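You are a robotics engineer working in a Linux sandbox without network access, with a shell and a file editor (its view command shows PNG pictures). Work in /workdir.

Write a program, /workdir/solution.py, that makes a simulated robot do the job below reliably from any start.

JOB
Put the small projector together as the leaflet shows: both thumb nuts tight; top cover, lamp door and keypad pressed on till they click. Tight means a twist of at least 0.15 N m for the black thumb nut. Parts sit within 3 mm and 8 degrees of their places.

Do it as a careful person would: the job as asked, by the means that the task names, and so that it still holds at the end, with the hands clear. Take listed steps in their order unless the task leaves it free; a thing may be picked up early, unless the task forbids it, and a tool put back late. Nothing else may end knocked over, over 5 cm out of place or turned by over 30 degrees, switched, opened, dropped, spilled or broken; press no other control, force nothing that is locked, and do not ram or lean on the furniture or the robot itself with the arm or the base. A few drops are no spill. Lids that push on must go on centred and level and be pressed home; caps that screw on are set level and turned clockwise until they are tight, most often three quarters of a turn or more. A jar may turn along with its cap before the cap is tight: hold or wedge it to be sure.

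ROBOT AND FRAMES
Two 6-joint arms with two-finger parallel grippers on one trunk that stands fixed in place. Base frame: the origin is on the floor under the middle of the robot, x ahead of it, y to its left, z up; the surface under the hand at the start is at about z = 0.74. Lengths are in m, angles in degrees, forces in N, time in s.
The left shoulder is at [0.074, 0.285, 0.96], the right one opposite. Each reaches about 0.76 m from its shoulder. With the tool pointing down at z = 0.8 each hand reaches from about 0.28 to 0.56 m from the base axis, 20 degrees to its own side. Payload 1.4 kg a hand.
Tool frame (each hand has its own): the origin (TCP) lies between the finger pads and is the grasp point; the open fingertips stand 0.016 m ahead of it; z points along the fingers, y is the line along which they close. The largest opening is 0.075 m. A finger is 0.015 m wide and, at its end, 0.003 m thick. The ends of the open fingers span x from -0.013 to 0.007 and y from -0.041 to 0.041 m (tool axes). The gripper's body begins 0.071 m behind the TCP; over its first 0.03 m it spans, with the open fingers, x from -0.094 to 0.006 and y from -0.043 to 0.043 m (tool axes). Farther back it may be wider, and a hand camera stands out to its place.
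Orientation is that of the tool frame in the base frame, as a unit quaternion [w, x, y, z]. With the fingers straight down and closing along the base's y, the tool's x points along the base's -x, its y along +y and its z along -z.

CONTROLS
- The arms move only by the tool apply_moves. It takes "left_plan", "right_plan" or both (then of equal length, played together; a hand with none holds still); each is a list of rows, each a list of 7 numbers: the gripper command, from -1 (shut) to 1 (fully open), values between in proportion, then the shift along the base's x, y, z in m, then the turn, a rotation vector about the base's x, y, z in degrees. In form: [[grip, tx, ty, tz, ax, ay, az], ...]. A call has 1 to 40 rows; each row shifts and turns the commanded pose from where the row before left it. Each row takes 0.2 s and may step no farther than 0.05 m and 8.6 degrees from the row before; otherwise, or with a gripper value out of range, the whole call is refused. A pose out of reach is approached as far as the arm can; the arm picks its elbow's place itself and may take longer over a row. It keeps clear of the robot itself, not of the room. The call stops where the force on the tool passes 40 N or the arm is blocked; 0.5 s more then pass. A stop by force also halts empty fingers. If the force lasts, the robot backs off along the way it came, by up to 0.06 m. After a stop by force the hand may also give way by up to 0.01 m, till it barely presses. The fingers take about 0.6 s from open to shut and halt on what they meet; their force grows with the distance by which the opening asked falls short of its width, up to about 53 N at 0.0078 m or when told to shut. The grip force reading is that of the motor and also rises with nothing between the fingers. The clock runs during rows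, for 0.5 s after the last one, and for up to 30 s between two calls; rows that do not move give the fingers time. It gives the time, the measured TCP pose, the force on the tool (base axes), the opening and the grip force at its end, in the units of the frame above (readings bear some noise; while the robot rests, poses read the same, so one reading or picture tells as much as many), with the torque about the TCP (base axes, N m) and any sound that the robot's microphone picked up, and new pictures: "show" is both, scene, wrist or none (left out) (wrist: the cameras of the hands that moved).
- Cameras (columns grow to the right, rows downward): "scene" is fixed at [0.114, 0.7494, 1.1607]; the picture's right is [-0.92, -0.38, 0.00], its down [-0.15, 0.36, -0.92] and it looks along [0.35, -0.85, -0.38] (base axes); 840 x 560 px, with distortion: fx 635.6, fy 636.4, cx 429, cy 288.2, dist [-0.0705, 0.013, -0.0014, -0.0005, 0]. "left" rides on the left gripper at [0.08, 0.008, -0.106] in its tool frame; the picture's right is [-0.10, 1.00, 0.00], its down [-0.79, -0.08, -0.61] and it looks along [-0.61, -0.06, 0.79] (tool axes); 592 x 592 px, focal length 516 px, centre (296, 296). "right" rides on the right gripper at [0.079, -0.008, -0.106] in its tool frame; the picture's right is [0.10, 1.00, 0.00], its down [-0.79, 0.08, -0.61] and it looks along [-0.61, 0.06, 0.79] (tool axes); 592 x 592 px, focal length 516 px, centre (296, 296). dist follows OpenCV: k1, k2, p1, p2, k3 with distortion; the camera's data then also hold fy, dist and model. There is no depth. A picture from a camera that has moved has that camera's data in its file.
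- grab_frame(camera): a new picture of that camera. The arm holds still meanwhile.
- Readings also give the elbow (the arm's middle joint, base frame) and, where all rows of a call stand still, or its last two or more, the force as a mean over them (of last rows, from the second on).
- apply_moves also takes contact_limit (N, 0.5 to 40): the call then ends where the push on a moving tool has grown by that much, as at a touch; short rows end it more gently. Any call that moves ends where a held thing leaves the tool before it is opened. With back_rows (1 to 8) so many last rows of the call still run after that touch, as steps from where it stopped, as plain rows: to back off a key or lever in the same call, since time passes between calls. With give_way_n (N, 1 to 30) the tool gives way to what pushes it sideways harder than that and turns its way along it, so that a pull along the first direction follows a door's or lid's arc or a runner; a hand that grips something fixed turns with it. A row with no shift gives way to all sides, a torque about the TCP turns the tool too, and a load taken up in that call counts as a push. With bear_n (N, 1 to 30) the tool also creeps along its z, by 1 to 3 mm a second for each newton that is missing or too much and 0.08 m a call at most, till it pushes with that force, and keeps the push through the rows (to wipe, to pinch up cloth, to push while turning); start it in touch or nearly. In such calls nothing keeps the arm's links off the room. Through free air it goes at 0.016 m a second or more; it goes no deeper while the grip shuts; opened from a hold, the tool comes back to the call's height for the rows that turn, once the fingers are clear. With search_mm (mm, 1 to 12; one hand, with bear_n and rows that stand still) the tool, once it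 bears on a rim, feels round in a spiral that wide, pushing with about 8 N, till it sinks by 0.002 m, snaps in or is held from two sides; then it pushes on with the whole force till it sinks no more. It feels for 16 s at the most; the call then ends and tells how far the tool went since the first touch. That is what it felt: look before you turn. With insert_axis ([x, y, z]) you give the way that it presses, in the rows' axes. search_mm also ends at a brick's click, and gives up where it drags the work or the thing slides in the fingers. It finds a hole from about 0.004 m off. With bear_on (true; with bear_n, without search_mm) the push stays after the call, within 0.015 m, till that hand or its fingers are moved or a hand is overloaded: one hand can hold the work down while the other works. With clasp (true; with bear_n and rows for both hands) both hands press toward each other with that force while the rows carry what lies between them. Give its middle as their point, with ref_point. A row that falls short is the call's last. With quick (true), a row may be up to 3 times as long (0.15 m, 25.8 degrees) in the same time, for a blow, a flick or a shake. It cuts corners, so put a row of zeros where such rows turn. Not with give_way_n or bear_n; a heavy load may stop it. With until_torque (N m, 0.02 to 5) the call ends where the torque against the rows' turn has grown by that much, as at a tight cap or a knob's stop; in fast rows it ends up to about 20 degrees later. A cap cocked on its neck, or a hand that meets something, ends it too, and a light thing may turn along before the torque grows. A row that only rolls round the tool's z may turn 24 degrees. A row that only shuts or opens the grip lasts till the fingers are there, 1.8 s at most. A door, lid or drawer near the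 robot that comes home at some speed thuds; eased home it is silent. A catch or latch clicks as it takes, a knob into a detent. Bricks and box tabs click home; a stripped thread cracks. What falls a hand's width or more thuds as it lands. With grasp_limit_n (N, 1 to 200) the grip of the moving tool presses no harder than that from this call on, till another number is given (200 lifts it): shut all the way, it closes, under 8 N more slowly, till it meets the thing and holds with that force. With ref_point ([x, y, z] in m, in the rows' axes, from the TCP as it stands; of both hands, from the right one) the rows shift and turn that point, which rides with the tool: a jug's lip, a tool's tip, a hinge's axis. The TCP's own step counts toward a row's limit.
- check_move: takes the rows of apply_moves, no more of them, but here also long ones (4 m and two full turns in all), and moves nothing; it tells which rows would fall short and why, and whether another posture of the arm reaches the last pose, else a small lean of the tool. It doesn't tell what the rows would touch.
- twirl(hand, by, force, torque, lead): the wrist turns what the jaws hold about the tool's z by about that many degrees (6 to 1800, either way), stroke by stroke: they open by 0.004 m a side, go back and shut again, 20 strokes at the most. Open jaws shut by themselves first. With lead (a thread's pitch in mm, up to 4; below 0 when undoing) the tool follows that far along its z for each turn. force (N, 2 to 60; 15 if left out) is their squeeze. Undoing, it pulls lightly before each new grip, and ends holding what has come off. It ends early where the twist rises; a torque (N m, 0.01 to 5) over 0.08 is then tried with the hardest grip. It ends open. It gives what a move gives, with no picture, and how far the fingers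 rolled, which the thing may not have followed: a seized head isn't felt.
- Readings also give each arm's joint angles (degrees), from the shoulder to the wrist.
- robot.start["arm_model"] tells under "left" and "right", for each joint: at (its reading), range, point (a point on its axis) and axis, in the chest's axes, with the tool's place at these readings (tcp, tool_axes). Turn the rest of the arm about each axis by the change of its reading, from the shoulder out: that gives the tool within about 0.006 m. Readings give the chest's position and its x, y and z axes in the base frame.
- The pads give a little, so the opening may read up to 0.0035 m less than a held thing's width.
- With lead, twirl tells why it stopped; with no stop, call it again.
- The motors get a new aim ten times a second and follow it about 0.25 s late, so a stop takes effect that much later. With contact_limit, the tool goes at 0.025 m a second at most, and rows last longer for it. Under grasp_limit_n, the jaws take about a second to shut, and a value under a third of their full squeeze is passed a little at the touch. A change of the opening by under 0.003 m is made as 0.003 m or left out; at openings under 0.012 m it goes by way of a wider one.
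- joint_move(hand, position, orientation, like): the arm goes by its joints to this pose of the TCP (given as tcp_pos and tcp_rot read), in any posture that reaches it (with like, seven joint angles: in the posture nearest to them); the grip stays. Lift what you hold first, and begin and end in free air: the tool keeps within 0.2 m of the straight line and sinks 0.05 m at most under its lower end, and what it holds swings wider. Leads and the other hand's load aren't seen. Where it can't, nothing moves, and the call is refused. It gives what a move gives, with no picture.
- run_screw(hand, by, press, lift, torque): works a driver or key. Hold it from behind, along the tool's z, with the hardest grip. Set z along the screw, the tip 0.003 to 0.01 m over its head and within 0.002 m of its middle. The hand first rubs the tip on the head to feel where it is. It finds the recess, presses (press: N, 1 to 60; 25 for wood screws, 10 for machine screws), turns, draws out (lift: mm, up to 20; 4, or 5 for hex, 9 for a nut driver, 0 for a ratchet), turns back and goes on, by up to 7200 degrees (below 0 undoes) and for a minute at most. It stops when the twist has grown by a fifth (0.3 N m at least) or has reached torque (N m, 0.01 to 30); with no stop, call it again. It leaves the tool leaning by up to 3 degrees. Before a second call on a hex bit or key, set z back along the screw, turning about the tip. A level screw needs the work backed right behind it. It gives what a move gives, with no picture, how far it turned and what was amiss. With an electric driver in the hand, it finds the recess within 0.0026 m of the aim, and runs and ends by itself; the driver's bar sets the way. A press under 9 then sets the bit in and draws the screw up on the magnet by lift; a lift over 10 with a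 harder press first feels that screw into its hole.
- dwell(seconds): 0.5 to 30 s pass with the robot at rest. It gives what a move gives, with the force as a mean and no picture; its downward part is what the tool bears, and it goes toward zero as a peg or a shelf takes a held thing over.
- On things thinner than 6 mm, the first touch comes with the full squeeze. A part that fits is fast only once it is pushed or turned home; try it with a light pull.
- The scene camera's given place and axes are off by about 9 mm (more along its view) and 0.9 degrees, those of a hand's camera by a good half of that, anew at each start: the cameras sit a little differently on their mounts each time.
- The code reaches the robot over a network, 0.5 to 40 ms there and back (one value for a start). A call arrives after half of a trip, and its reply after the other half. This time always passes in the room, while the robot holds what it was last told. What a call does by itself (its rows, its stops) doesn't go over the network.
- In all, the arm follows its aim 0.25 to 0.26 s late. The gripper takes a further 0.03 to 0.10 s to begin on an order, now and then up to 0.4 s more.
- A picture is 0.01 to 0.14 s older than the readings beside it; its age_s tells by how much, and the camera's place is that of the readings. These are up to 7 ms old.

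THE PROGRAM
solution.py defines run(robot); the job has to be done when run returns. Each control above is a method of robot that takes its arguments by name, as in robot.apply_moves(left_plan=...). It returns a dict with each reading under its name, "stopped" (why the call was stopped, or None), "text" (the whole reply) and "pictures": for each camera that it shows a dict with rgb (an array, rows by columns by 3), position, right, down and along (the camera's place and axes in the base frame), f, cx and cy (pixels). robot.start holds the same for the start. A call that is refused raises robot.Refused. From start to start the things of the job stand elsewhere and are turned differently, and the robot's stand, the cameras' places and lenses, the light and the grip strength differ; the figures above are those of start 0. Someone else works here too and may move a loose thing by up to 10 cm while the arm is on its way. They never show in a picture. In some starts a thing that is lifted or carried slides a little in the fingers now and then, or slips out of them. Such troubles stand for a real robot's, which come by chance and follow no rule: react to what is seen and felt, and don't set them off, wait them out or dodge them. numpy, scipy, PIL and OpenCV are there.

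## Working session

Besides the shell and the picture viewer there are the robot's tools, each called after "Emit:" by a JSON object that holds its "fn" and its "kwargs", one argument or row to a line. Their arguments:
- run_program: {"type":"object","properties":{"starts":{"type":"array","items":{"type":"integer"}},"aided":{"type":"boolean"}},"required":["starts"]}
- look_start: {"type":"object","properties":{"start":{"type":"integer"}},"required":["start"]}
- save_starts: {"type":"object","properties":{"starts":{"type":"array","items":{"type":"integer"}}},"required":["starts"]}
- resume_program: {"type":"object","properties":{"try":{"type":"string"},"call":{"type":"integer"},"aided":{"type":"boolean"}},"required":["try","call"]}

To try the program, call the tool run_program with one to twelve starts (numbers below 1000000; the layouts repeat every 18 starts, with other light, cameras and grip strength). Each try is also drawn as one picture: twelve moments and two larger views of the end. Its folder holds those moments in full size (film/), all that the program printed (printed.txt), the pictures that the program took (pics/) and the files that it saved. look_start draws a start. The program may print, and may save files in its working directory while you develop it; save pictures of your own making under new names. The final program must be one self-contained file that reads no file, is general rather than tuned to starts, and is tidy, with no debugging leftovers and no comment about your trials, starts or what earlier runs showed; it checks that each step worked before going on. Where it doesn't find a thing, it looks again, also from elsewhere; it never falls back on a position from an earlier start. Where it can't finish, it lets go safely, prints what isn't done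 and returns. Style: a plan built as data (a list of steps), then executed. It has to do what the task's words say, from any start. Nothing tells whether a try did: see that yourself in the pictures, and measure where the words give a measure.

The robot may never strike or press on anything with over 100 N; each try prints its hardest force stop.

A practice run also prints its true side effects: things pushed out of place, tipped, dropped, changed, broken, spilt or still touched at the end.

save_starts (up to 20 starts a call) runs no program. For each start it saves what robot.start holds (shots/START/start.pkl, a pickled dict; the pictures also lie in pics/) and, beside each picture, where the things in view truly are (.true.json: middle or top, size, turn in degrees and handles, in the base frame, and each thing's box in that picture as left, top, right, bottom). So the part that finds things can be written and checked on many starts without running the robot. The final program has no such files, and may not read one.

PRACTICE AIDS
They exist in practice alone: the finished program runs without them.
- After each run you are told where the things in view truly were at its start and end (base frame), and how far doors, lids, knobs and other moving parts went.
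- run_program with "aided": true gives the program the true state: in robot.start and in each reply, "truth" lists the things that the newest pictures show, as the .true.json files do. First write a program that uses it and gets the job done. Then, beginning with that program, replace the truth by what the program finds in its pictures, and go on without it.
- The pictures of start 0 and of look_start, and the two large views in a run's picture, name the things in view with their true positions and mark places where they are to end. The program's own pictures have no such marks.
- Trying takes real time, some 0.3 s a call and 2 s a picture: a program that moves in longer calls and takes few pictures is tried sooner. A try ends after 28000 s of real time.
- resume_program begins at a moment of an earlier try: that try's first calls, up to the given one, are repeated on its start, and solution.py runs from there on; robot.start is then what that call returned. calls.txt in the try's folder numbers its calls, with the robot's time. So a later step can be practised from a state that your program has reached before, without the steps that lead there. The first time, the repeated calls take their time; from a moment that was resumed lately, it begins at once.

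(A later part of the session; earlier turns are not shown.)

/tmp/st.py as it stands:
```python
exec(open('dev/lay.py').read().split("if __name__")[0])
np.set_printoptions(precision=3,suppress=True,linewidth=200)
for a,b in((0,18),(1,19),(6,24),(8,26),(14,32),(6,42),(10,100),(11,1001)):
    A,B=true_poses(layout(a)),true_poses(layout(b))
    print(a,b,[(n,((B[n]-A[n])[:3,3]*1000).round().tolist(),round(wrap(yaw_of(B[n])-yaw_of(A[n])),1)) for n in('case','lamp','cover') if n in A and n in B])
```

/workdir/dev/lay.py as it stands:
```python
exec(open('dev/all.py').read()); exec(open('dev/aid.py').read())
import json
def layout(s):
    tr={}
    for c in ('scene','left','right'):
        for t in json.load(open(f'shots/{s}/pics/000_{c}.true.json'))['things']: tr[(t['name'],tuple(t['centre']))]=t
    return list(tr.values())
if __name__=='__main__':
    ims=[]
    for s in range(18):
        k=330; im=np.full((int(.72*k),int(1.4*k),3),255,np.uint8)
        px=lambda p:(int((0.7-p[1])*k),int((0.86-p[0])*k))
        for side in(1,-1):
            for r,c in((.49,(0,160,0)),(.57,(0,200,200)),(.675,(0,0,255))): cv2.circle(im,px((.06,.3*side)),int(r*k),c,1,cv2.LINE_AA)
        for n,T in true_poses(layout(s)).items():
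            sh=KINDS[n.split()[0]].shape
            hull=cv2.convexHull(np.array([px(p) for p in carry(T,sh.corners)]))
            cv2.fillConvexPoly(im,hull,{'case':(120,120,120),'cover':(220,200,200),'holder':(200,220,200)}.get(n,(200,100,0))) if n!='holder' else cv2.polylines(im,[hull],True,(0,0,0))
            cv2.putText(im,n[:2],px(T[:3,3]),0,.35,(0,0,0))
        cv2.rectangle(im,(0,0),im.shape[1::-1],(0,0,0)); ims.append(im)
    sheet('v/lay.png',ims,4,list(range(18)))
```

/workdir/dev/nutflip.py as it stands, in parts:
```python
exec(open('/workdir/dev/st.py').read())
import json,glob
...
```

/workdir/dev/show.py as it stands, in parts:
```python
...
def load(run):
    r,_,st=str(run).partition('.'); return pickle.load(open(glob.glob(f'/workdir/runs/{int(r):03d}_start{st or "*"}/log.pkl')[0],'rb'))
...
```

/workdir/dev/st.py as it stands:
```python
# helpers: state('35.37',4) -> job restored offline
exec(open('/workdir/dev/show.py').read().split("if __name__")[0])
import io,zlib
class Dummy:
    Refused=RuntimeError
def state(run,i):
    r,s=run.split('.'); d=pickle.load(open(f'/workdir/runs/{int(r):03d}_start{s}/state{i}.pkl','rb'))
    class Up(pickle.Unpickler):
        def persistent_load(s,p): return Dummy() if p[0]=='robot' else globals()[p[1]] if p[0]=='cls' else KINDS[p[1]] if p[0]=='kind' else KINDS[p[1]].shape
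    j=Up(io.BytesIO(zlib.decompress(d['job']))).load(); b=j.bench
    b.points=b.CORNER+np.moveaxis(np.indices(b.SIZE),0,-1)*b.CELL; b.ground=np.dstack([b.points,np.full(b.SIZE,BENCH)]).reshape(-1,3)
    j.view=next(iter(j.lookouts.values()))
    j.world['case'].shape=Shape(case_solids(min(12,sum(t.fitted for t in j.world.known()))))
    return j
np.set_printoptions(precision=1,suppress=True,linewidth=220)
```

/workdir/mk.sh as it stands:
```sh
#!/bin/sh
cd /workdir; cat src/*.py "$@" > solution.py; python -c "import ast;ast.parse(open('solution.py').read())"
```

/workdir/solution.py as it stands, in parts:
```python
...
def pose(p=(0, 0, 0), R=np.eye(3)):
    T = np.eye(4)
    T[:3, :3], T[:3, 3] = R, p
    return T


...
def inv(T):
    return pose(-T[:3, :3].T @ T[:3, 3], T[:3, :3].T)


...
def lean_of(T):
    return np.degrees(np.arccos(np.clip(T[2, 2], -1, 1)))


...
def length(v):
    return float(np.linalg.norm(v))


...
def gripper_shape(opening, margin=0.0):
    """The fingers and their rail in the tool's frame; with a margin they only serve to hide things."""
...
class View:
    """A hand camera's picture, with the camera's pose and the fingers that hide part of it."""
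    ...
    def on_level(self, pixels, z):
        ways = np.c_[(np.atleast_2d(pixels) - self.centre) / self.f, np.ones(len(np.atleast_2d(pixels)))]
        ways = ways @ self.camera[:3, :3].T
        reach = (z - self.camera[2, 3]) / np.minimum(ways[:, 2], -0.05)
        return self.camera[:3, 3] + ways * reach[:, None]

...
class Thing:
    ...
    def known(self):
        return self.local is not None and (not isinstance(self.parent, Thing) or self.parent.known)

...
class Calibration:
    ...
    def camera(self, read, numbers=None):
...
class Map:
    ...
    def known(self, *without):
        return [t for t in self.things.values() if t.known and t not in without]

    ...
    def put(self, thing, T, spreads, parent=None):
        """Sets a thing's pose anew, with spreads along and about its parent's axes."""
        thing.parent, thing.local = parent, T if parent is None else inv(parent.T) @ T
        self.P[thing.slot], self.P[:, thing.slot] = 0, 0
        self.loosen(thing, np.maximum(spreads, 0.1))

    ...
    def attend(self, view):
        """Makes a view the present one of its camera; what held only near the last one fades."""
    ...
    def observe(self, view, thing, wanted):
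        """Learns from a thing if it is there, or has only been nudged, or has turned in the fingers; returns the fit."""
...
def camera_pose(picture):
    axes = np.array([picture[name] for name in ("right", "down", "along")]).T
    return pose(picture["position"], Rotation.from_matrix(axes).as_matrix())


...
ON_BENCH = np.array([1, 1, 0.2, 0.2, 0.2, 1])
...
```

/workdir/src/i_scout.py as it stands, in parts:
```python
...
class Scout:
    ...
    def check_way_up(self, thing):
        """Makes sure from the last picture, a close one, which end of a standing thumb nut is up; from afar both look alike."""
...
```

```bash
cd /workdir; ./mk.sh; cp -r src src_045; cp solution.py /tmp/solution_045.py; python -c "
import ast;ast.parse(open('solution.py').read())
import solution; print('ok')"; cat > /tmp/t.py <<'E'
exec(open('/workdir/dev/st.py').read())
import json,glob
from PIL import Image
# the real method, on the close look at the upturned nut and on the upright one
j=state('41.400',14)
for n,x,y,d in ((649,311,249,.16),(633,301,241,.17)):
    f=f'/workdir/runs/044_start512/pics/{n}_right.png'; p=json.load(open(f[:-3]+'json')); p['rgb']=np.array(Image.open(f).convert('RGB'))
    w=j.world; arm=j.arms['right']; v=View(p,np.eye(4)); v.eye=arm.eye; v.read=camera_pose(p)@inv(arm.eye.mount); v.mask=gripper_shape(.075,.8); w.attend(v); j.view=v
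    for t in w.known():
        if t.name!='nut 1': t.parent=t.local=None
    way=v.on_level([x,y],0.0)[0]-v.camera[:3,3]; way/=length(way); t=w['nut 1']
    w.put(t,pose(v.camera[:3,3]+way*d-t.kind.middle),ON_BENCH*3); print(n,'see',w.observe(v,t,True).share)
    try: j.check_way_up(t); print('kept')
    except Trouble as e: print('TROUBLE',e,lean_of(t.T))
E
python /tmp/t.py
```

```text
ok
649 see 0.5619651916744194
TROUBLE the thumb nut stands on its other end 179.76822124514044
633 see 0.9663575862472711
kept
```

Emit:
{"fn": "run_program", "kwargs": {
  "starts": [512,520,521,522,523,524,525,526,527,528,529,530]
}}

```text
start 512: the program ran to its end; ended at 1643 s after 1110 calls; force stops 0; side effects: none; picture: runs/045_start512/film.png
truly, at the start (base frame, m): projector bottom case middle [0.545, -0.023, 0.764], turned -90.0 degrees; optical unit middle [0.549, -0.211, 0.761], turned -160.0 degrees; colour wheel cassette middle [0.423, -0.27, 0.771], turned -2.0 degrees; lamp cartridge middle [0.546, -0.327, 0.764], turned 177.0 degrees; exhaust fan middle [0.423, -0.228, 0.773], turned 32.0 degrees; lamp blower middle [0.659, -0.194, 0.748], turned 79.0 degrees; ballast card middle [0.703, -0.417, 0.758], turned 170.0 degrees; mains board middle [0.491, -0.483, 0.752], turned -108.0 degrees; small loudspeaker middle [0.425, -0.067, 0.755], turned 136.0 degrees; pleated filter middle [0.426, -0.186, 0.769], turned -2.0 degrees; video board middle [0.446, 0.198, 0.748], turned -104.0 degrees; board spacer middle [0.444, 0.066, 0.752], turned 23.0 degrees; board spacer middle [0.41, -0.023, 0.752], turned 108.0 degrees; black thumb nut middle [0.398, 0.058, 0.749], turned 105.0 degrees; black thumb nut middle [0.38, 0.234, 0.749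], turned 172.0 degrees; projector top cover middle [0.598, 0.249, 0.761], turned -88.0 degrees
truly, at the end (base frame, m): projector bottom case middle [0.474, 0.462, 0.764], turned 104.0 degrees; projector top cover middle [0.474, 0.462, 0.786], turned 104.0 degrees; lamp door middle [0.518, 0.426, 0.81], turned -76.0 degrees; keypad middle [0.433, 0.483, 0.807], turned 104.0 degrees; slotted module holder middle [0.422, -0.27, 0.748], turned -92.0 degrees
The projector is put together.

start 520: the program ran to its end; ended at 1557 s after 1072 calls; force stops 0; side effects: none; picture: runs/045_start520/film.png
truly, at the start (base frame, m): projector bottom case middle [0.584, -0.033, 0.764], turned -88.0 degrees; optical unit middle [0.565, -0.199, 0.761], turned 3.0 degrees; colour wheel cassette middle [0.468, -0.291, 0.771], turned 6.0 degrees; lamp cartridge middle [0.638, -0.402, 0.764], turned -92.0 degrees; exhaust fan middle [0.556, -0.296, 0.765], turned 117.0 degrees; lamp blower middle [0.572, -0.374, 0.748], turned 178.0 degrees; ballast card middle [0.507, -0.351, 0.766], turned -77.0 degrees; mains board middle [0.701, -0.275, 0.752], turned 96.0 degrees; small loudspeaker middle [0.37, -0.428, 0.755], turned -22.0 degrees; pleated filter middle [0.459, -0.208, 0.769], turned 6.0 degrees; video board middle [0.518, 0.182, 0.748], turned -103.0 degrees; board spacer middle [0.713, -0.07, 0.752], turned -151.0 degrees; board spacer middle [0.394, -0.2, 0.752], turned -56.0 degrees; black thumb nut middle [0.452, 0.019, 0.749], turned 33.0 degrees; black thumb nut middle [0.458, -0.129, 0.749], turned 178.0 degrees; projector top cover middle [0.704, 0.23, 0.761], turned -134.0 degrees
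truly, at the end (base frame, m): projector bottom case middle [0.452, -0.04, 0.764], turned 105.0 degrees; projector top cover middle [0.452, -0.04, 0.786], turned 105.0 degrees; lamp door middle [0.497, -0.075, 0.81], turned -75.0 degrees; keypad middle [0.411, -0.02, 0.807], turned -75.0 degrees; slotted module holder middle [0.466, -0.291, 0.748], turned -84.0 degrees
The projector is put together.

start 521: the program ran to its end; ended at 1380 s after 940 calls; force stops 0; side effects: none; picture: runs/045_start521/film.png
truly, at the start (base frame, m): projector bottom case middle [0.517, -0.063, 0.764], turned -89.0 degrees; optical unit middle [0.558, -0.247, 0.761], turned -67.0 degrees; colour wheel cassette middle [0.431, -0.31, 0.771], turned 2.0 degrees; lamp cartridge middle [0.716, -0.281, 0.764], turned -1.0 degrees; exhaust fan middle [0.42, -0.465, 0.765], turned 46.0 degrees; lamp blower middle [0.592, -0.359, 0.748], turned 72.0 degrees; ballast card middle [0.367, -0.258, 0.758], turned -90.0 degrees; mains board middle [0.693, -0.106, 0.752], turned 143.0 degrees; small loudspeaker middle [0.528, -0.387, 0.755], turned -43.0 degrees; pleated filter middle [0.428, -0.226, 0.769], turned 2.0 degrees; video board middle [0.458, 0.155, 0.748], turned -94.0 degrees; board spacer middle [0.388, -0.163, 0.752], turned -153.0 degrees; board spacer middle [0.542, 0.121, 0.752], turned -133.0 degrees; black thumb nut middle [0.392, -0.067, 0.749], turned -143.0 degrees; black thumb nut middle [0.361, 0.321, 0.749], turned -9.0 degrees; projector top cover middle [0.605, 0.308, 0.761], turned 81.0 degrees
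truly, at the end (base frame, m): projector bottom case middle [0.462, -0.05, 0.764], turned 106.0 degrees; projector top cover middle [0.462, -0.05, 0.786], turned 106.0 degrees; lamp door middle [0.507, -0.085, 0.81], turned 106.0 degrees; keypad middle [0.42, -0.031, 0.807], turned -74.0 degrees; slotted module holder middle [0.43, -0.31, 0.748], turned -87.0 degrees
The projector is put together.

start 522: the program ran to its end; ended at 1306 s after 875 calls; force stops 0; side effects: none; picture: runs/045_start522/film.png
truly, at the start (base frame, m): projector bottom case middle [0.421, -0.072, 0.764], turned -96.0 degrees; optical unit middle [0.386, -0.263, 0.761], turned 63.0 degrees; colour wheel cassette middle [0.275, -0.355, 0.771], turned 0.0 degrees; lamp cartridge middle [0.458, -0.535, 0.764], turned 36.0 degrees; exhaust fan middle [0.565, -0.481, 0.765], turned -16.0 degrees; lamp blower middle [0.558, -0.351, 0.748], turned 33.0 degrees; ballast card middle [0.303, -0.2, 0.758], turned -75.0 degrees; mains board middle [0.432, -0.411, 0.752], turned 102.0 degrees; small loudspeaker middle [0.499, -0.239, 0.755], turned 51.0 degrees; pleated filter middle [0.275, -0.271, 0.769], turned 0.0 degrees; video board middle [0.316, 0.122, 0.748], turned -92.0 degrees; board spacer middle [0.57, -0.13, 0.752], turned -97.0 degrees; board spacer middle [0.307, -0.001, 0.752], turned -175.0 degrees; black thumb nut middle [0.539, -0.036, 0.749], turned -8.0 degrees; black thumb nut middle [0.29, 0.217, 0.749], turned -119.0 degrees; projector top cover middle [0.451, 0.198, 0.761], turned 81.0 degrees
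truly, at the end (base frame, m): projector bottom case middle [0.421, -0.073, 0.764], turned -96.0 degrees; optical unit middle [0.372, -0.103, 0.769], turned -96.0 degrees; projector top cover middle [0.421, -0.073, 0.786], turned -96.0 degrees; lamp door middle [0.392, -0.024, 0.81], turned -96.0 degrees; keypad middle [0.453, -0.107, 0.807], turned -96.0 degrees; slotted module holder middle [0.274, -0.355, 0.748], turned -90.0 degrees
The projector is put together.

start 523: the program ran to its end; ended at 1734 s after 1206 calls; force stops 0; side effects: none; picture: runs/045_start523/film.png
truly, at the start (base frame, m): projector bottom case middle [0.685, 0.087, 0.764], turned -107.0 degrees; optical unit middle [0.619, -0.088, 0.761], turned -85.0 degrees; colour wheel cassette middle [0.474, -0.106, 0.771], turned 3.0 degrees; lamp cartridge middle [0.64, -0.37, 0.764], turned 122.0 degrees; exhaust fan middle [0.727, -0.098, 0.765], turned 117.0 degrees; lamp blower middle [0.543, -0.357, 0.748], turned 70.0 degrees; ballast card middle [0.582, -0.251, 0.758], turned 68.0 degrees; mains board middle [0.668, -0.231, 0.752], turned -6.0 degrees; small loudspeaker middle [0.534, 0.1, 0.755], turned 141.0 degrees; pleated filter middle [0.47, -0.022, 0.769], turned 3.0 degrees; video board middle [0.533, 0.298, 0.748], turned -96.0 degrees; board spacer middle [0.505, 0.141, 0.752], turned 110.0 degrees; board spacer middle [0.502, -0.287, 0.752], turned -167.0 degrees; black thumb nut middle [0.467, 0.078, 0.749], turned -27.0 degrees; black thumb nut middle [0.44, 0.144, 0.749], turned -86.0 degrees; projector top cover middle [0.792, 0.363, 0.761], turned 159.0 degrees
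truly, at the end (base frame, m): projector bottom case middle [0.51, -0.353, 0.764], turned 104.0 degrees; optical unit middle [0.547, -0.308, 0.769], turned 104.0 degrees; projector top cover middle [0.51, -0.353, 0.786], turned 104.0 degrees; lamp door middle [0.554, -0.389, 0.81], turned -76.0 degrees; keypad middle [0.469, -0.332, 0.807], turned 104.0 degrees
The projector is put together.

start 524: the program ran to its end; ended at 1477 s after 1023 calls; force stops 0; side effects: none; picture: runs/045_start524/film.png
truly, at the start (base frame, m): projector bottom case middle [0.545, -0.1, 0.764], turned -90.0 degrees; optical unit middle [0.699, -0.087, 0.761], turned 41.0 degrees; colour wheel cassette middle [0.447, -0.358, 0.771], turned 3.0 degrees; lamp cartridge middle [0.401, -0.574, 0.764], turned -111.0 degrees; exhaust fan middle [0.407, -0.226, 0.765], turned 28.0 degrees; lamp blower middle [0.603, -0.474, 0.748], turned 122.0 degrees; ballast card middle [0.732, -0.295, 0.758], turned -15.0 degrees; mains board middle [0.567, -0.352, 0.752], turned 7.0 degrees; small loudspeaker middle [0.534, -0.232, 0.755], turned 1.0 degrees; pleated filter middle [0.443, -0.274, 0.769], turned 3.0 degrees; video board middle [0.508, 0.1, 0.748], turned -109.0 degrees; board spacer middle [0.409, -0.078, 0.752], turned -41.0 degrees; board spacer middle [0.529, -0.284, 0.752], turned 72.0 degrees; black thumb nut middle [0.406, -0.03, 0.749], turned -151.0 degrees; black thumb nut middle [0.416, 0.272, 0.749], turned -77.0 degrees; projector top cover middle [0.685, 0.142, 0.761], turned -81.0 degrees
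truly, at the end (base frame, m): projector bottom case middle [0.462, -0.096, 0.764], turned 91.0 degrees; projector top cover middle [0.462, -0.096, 0.786], turned 91.0 degrees; lamp door middle [0.497, -0.142, 0.81], turned 91.0 degrees; keypad middle [0.426, -0.067, 0.807], turned 91.0 degrees; slotted module holder middle [0.446, -0.358, 0.748], turned -87.0 degrees
The projector is put together.

start 525: the program ran to its end; ended at 1530 s after 1048 calls; force stops 0; side effects: none; picture: runs/045_start525/film.png
truly, at the start (base frame, m): projector bottom case middle [0.575, -0.094, 0.764], turned -89.0 degrees; optical unit middle [0.674, -0.269, 0.761], turned 61.0 degrees; colour wheel cassette middle [0.411, -0.353, 0.771], turned 2.0 degrees; lamp cartridge middle [0.521, -0.295, 0.764], turned 138.0 degrees; exhaust fan middle [0.564, -0.382, 0.765], turned -15.0 degrees; lamp blower middle [0.609, -0.511, 0.748], turned 108.0 degrees; ballast card middle [0.388, -0.518, 0.758], turned 4.0 degrees; mains board middle [0.726, -0.388, 0.752], turned 30.0 degrees; small loudspeaker middle [0.382, -0.193, 0.755], turned -139.0 degrees; pleated filter middle [0.408, -0.269, 0.769], turned 2.0 degrees; video board middle [0.505, 0.127, 0.748], turned 105.0 degrees; board spacer middle [0.37, -0.148, 0.752], turned 113.0 degrees; board spacer middle [0.436, -0.097, 0.752], turned 178.0 degrees; black thumb nut middle [0.694, -0.154, 0.749], turned 49.0 degrees; black thumb nut middle [0.373, -0.008, 0.749], turned -68.0 degrees; projector top cover middle [0.7, 0.224, 0.761], turned -4.0 degrees
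truly, at the end (base frame, m): projector bottom case middle [0.487, -0.099, 0.764], turned 136.0 degrees; optical unit middle [0.495, -0.041, 0.769], turned 136.0 degrees; projector top cover middle [0.487, -0.099, 0.786], turned 136.0 degrees; lamp door middle [0.544, -0.107, 0.81], turned -45.0 degrees; keypad middle [0.441, -0.103, 0.807], turned -44.0 degrees; slotted module holder middle [0.409, -0.353, 0.748], turned -88.0 degrees
The projector is put together.

start 526: the program ran to its end; ended at 1522 s after 1020 calls; force stops 0; side effects: none; picture: runs/045_start526/film.png
truly, at the start (base frame, m): projector bottom case middle [0.561, -0.085, 0.764], turned 90.0 degrees; optical unit middle [0.416, -0.179, 0.761], turned -124.0 degrees; colour wheel cassette middle [0.425, -0.355, 0.771], turned 0.0 degrees; lamp cartridge middle [0.585, -0.321, 0.764], turned -121.0 degrees; exhaust fan middle [0.541, -0.485, 0.765], turned 80.0 degrees; lamp blower middle [0.68, -0.294, 0.748], turned 91.0 degrees; ballast card middle [0.487, -0.517, 0.758], turned 102.0 degrees; mains board middle [0.746, -0.39, 0.752], turned 10.0 degrees; small loudspeaker middle [0.363, -0.307, 0.755], turned 93.0 degrees; pleated filter middle [0.425, -0.271, 0.769], turned 0.0 degrees; video board middle [0.51, 0.119, 0.748], turned 73.0 degrees; board spacer middle [0.715, -0.141, 0.752], turned -147.0 degrees; board spacer middle [0.424, -0.082, 0.752], turned -9.0 degrees; black thumb nut middle [0.534, 0.225, 0.749], turned -50.0 degrees; black thumb nut middle [0.377, 0.13, 0.749], turned 120.0 degrees; projector top cover middle [0.652, 0.228, 0.761], turned -93.0 degrees
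truly, at the end (base frame, m): projector bottom case middle [0.469, -0.101, 0.764], turned 104.0 degrees; projector top cover middle [0.469, -0.101, 0.786], turned 104.0 degrees; lamp door middle [0.513, -0.137, 0.81], turned -76.0 degrees; keypad middle [0.428, -0.08, 0.807], turned 104.0 degrees; slotted module holder middle [0.424, -0.355, 0.748], turned -90.0 degrees
The projector is put together.

start 527: the program ran to its end; ended at 1572 s after 1103 calls; force stops 0; side effects: none; picture: runs/045_start527/film.png
truly, at the start (base frame, m): projector bottom case middle [0.545, 0.0, 0.764], turned -90.0 degrees; optical unit middle [0.686, 0.002, 0.761], turned 25.0 degrees; colour wheel cassette middle [0.419, -0.27, 0.771], turned 1.0 degrees; lamp cartridge middle [0.648, -0.418, 0.764], turned -163.0 degrees; exhaust fan middle [0.549, -0.408, 0.765], turned -81.0 degrees; lamp blower middle [0.532, -0.267, 0.748], turned 178.0 degrees; ballast card middle [0.436, -0.477, 0.758], turned -96.0 degrees; mains board middle [0.409, -0.092, 0.752], turned -75.0 degrees; small loudspeaker middle [0.699, -0.139, 0.755], turned 28.0 degrees; pleated filter middle [0.417, -0.186, 0.769], turned 1.0 degrees; video board middle [0.449, 0.199, 0.748], turned -71.0 degrees; board spacer middle [0.414, 0.064, 0.752], turned 154.0 degrees; board spacer middle [0.487, 0.323, 0.752], turned -93.0 degrees; black thumb nut middle [0.515, -0.143, 0.749], turned 163.0 degrees; black thumb nut middle [0.364, 0.218, 0.749], turned -112.0 degrees; projector top cover middle [0.609, 0.252, 0.761], turned -89.0 degrees
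truly, at the end (base frame, m): projector bottom case middle [0.454, -0.033, 0.764], turned 91.0 degrees; optical unit middle [0.5, 0.003, 0.769], turned 91.0 degrees; projector top cover middle [0.454, -0.033, 0.786], turned 91.0 degrees; lamp door middle [0.489, -0.079, 0.81], turned 92.0 degrees; keypad middle [0.418, -0.004, 0.807], turned -89.0 degrees; slotted module holder middle [0.419, -0.27, 0.748], turned -88.0 degrees
The projector is put together.

start 528: the program ran to its end; ended at 1423 s after 986 calls; force stops 0; side effects: none; picture: runs/045_start528/film.png
truly, at the start (base frame, m): projector bottom case middle [0.411, 0.021, 0.764], turned -90.0 degrees; optical unit middle [0.613, -0.217, 0.761], turned -47.0 degrees; colour wheel cassette middle [0.361, -0.297, 0.771], turned -6.0 degrees; lamp cartridge middle [0.552, -0.07, 0.764], turned -3.0 degrees; exhaust fan middle [0.327, -0.431, 0.747], turned 153.0 degrees; lamp blower middle [0.444, -0.48, 0.748], turned -40.0 degrees; ballast card middle [0.471, -0.321, 0.758], turned 39.0 degrees; mains board middle [0.581, -0.364, 0.752], turned -46.0 degrees; small loudspeaker middle [0.508, -0.125, 0.755], turned 22.0 degrees; pleated filter middle [0.37, -0.214, 0.769], turned -6.0 degrees; video board middle [0.584, 0.053, 0.748], turned 41.0 degrees; board spacer middle [0.39, -0.163, 0.752], turned 84.0 degrees; board spacer middle [0.525, -0.182, 0.752], turned -168.0 degrees; black thumb nut middle [0.305, -0.149, 0.749], turned 44.0 degrees; black thumb nut middle [0.332, 0.383, 0.749], turned 39.0 degrees; projector top cover middle [0.558, 0.25, 0.761], turned -90.0 degrees
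truly, at the end (base frame, m): projector bottom case middle [0.415, 0.005, 0.764], turned 72.0 degrees; projector top cover middle [0.415, 0.005, 0.786], turned 72.0 degrees; lamp door middle [0.433, -0.05, 0.81], turned 72.0 degrees; keypad middle [0.391, 0.044, 0.807], turned -108.0 degrees; slotted module holder middle [0.36, -0.297, 0.748], turned -96.0 degrees
The projector is put together.

start 529: the program ran to its end; ended at 1514 s after 1039 calls; force stops 0; side effects: none; picture: runs/045_start529/film.png
truly, at the start (base frame, m): projector bottom case middle [0.617, 0.023, 0.764], turned 172.0 degrees; optical unit middle [0.705, -0.156, 0.761], turned -164.0 degrees; colour wheel cassette middle [0.413, -0.277, 0.771], turned -2.0 degrees; lamp cartridge middle [0.533, -0.128, 0.764], turned 146.0 degrees; exhaust fan middle [0.628, -0.239, 0.765], turned 178.0 degrees; lamp blower middle [0.504, -0.359, 0.748], turned -9.0 degrees; ballast card middle [0.61, -0.302, 0.758], turned -139.0 degrees; mains board middle [0.709, -0.272, 0.752], turned -102.0 degrees; small loudspeaker middle [0.437, -0.122, 0.755], turned 106.0 degrees; pleated filter middle [0.415, -0.193, 0.769], turned -2.0 degrees; video board middle [0.42, 0.09, 0.748], turned -89.0 degrees; board spacer middle [0.39, -0.037, 0.752], turned 69.0 degrees; board spacer middle [0.454, -0.077, 0.752], turned 59.0 degrees; black thumb nut middle [0.366, 0.359, 0.749], turned 115.0 degrees; black thumb nut middle [0.504, 0.257, 0.749], turned 105.0 degrees; projector top cover middle [0.637, 0.29, 0.761], turned -88.0 degrees
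truly, at the end (base frame, m): projector bottom case middle [0.46, 0.08, 0.764], turned 75.0 degrees; optical unit middle [0.514, 0.102, 0.769], turned 75.0 degrees; projector top cover middle [0.46, 0.08, 0.786], turned 75.0 degrees; lamp door middle [0.481, 0.027, 0.81], turned 75.0 degrees; keypad middle [0.434, 0.118, 0.807], turned 75.0 degrees; slotted module holder middle [0.411, -0.275, 0.748], turned -91.0 degrees
The projector is put together.

start 530: the program ran to its end; ended at 1595 s after 1115 calls; force stops 0; side effects: none; picture: runs/045_start530/film.png
truly, at the start (base frame, m): projector bottom case middle [0.545, -0.023, 0.764], turned -90.0 degrees; optical unit middle [0.549, -0.211, 0.761], turned -160.0 degrees; colour wheel cassette middle [0.423, -0.27, 0.771], turned -2.0 degrees; lamp cartridge middle [0.546, -0.327, 0.764], turned 177.0 degrees; exhaust fan middle [0.423, -0.228, 0.773], turned 32.0 degrees; lamp blower middle [0.659, -0.194, 0.748], turned 79.0 degrees; ballast card middle [0.703, -0.417, 0.758], turned 170.0 degrees; mains board middle [0.491, -0.483, 0.752], turned -108.0 degrees; small loudspeaker middle [0.425, -0.067, 0.755], turned 136.0 degrees; pleated filter middle [0.426, -0.186, 0.769], turned -2.0 degrees; video board middle [0.446, 0.198, 0.748], turned -104.0 degrees; board spacer middle [0.444, 0.066, 0.752], turned 23.0 degrees; board spacer middle [0.41, -0.023, 0.752], turned 108.0 degrees; black thumb nut middle [0.398, 0.058, 0.749], turned 105.0 degrees; black thumb nut middle [0.38, 0.234, 0.749], turned 172.0 degrees; projector top cover middle [0.598, 0.249, 0.761], turned -88.0 degrees
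truly, at the end (base frame, m): projector bottom case middle [0.436, -0.509, 0.764], turned 89.0 degrees; projector top cover middle [0.436, -0.509, 0.786], turned 89.0 degrees; lamp door middle [0.469, -0.556, 0.81], turned -92.0 degrees; keypad middle [0.402, -0.478, 0.807], turned -91.0 degrees; slotted module holder middle [0.455, -0.269, 0.748], turned -79.0 degrees
The projector is put together.
```

```bash
cd /workdir; cat dev/ends.py; cat dev/searches.py; cat > /tmp/m.py <<'E'
import numpy as np
R={512:((.474,.462,104),(.518,.426,-76),(.433,.483,104)),520:((.452,-.04,105),(.497,-.075,-75),(.411,-.02,-75)),521:((.462,-.05,106),(.507,-.085,106),(.42,-.031,-74)),
522:((.421,-.073,-96),(.392,-.024,-96),(.453,-.107,-96)),523:((.51,-.353,104),(.554,-.389,-76),(.469,-.332,104)),524:((.462,-.096,91),(.497,-.142,91),(.426,-.067,91)),
525:((.487,-.099,136),(.544,-.107,-45),(.441,-.103,-44)),526:((.469,-.101,104),(.513,-.137,-76),(.428,-.08,104)),527:((.454,-.033,91),(.489,-.079,92),(.418,-.004,-89)),
528:((.415,.005,72),(.433,-.05,72),(.391,.044,-108)),529:((.46,.08,75),(.481,.027,75),(.434,.118,75)),530:((.436,-.509,89),(.469,-.556,-92),(.402,-.478,-91))}
for s,(c,d,k) in R.items():
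    a=np.radians(c[2]); M=np.array([[np.cos(a),np.sin(a)],[-np.sin(a),np.cos(a)]])
    print(s,[(round(float(np.linalg.norm(M@(np.array(p[:2])-c[:2])*1000-w)),1),(p[2]-c[2]+90)%180-90) for p,w in((d,(-46,-34)),(k,(30,35)))])
E
python /tmp/m.py; python dev/searches.py 45; python dev/ends.py 45; ls v/search*
```

```text
# montage of the last hand-camera picture of each try of a run
import sys,glob,cv2,numpy as np
ims=[]
for d in sorted(glob.glob(f'/workdir/runs/{int(sys.argv[1]):03d}_start*')):
    fs=sorted((f for f in glob.glob(d+'/pics/*') if f.endswith(('.png','.jpg')) and 'scene' not in f),key=lambda f:int(f.split('/')[-1].split('_')[0]))
    im=cv2.resize(cv2.imread(fs[-1]),(400,400),interpolation=cv2.INTER_AREA); cv2.putText(im,d.split('start')[1],(5,22),0,.8,(255,0,255),2); ims.append(im)
while len(ims)%4: ims.append(ims[0]*0)
cv2.imwrite('/workdir/v/s.jpg',np.vstack([np.hstack(ims[i:i+4]) for i in range(0,len(ims),4)]))
# where a try without a trace broke off to search: the last pictures before each search, and its first one
import sys,glob,json,cv2,numpy as np
rows=[]
for d in sorted(glob.glob(f'/workdir/runs/{int(sys.argv[1]):03d}_start*')):
    fs=sorted((f for f in glob.glob(d+'/pics/*.png') if 'scene' not in f),key=lambda f:int(f.split('/')[-1].split('_')[0]))
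    z=np.array([json.load(open(f[:-4]+'.json'))['position'][2] for f in fs]); high=z>0.995
    first=int(np.argmin(high)); runs=[]
    for i in range(first,len(fs)):
        if high[i] and not high[i-1]: runs.append([i,0])
        if high[i]: runs[-1][1]+=1
    s=d.split('start')[1]; print(s,len(fs),'survey',first,runs)
    for i,n in runs:
        row=[]
        for k in (i-3,i-2,i-1,i):
            im=cv2.resize(cv2.imread(fs[k]),(200,200),interpolation=cv2.INTER_AREA); cv2.putText(im,f'{s} #{k}',(3,15),0,.5,(255,0,255),2); row.append(im)
        rows.append(np.pad(np.hstack(row),((0,4),(0,10),(0,0))))
while len(rows)%2: rows.append(rows[0]*0)
for p in range(0,len(rows),14):
    part=rows[p:p+14]; cv2.imwrite(f'/workdir/v/search{p//14}.jpg',np.vstack([np.hstack(part[i:i+2]) for i in range(0,len(part),2)]))
print(len(rows))
512 [(0.4, 0), (0.4, 0)]
520 [(0.7, 0), (0.6, 0)]
521 [(0.4, 0), (0.2, 0)]
522 [(0.3, 0), (0.6, 0)]
523 [(0.4, 0), (0.4, 0)]
524 [(0.6, 0), (0.6, 0)]
525 [(0.6, -1), (0.4, 0)]
526 [(0.4, 0), (0.4, 0)]
527 [(0.6, 1), (0.6, 0)]
528 [(0.8, 0), (0.3, 0)]
529 [(0.2, 0), (0.1, 0)]
530 [(0.5, -1), (0.6, 0)]
512 198 survey 21 [[23, 1], [28, 2], [172, 2]]
520 191 survey 17 [[29, 2], [39, 2], [157, 2]]
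521 167 survey 15 [[19, 2], [25, 2]]
522 155 survey 22 [[85, 1]]
523 212 survey 20 [[32, 2], [168, 2]]
524 183 survey 14 [[26, 3], [147, 2]]
525 192 survey 20 [[28, 2], [104, 1], [155, 3]]
526 179 survey 14 [[22, 2], [91, 1], [142, 1]]
527 195 survey 15 [[27, 2], [33, 3], [152, 2], [156, 3]]
528 180 survey 23 [[24, 2], [27, 4], [119, 1], [158, 2]]
529 192 survey 15 [[23, 2], [36, 1], [40, 1], [44, 1], [168, 2]]
530 203 survey 24 [[25, 2], [31, 2], [97, 7], [165, 2], [173, 1]]
38
v/search0.jpg
v/search1.jpg
v/search2.jpg
```

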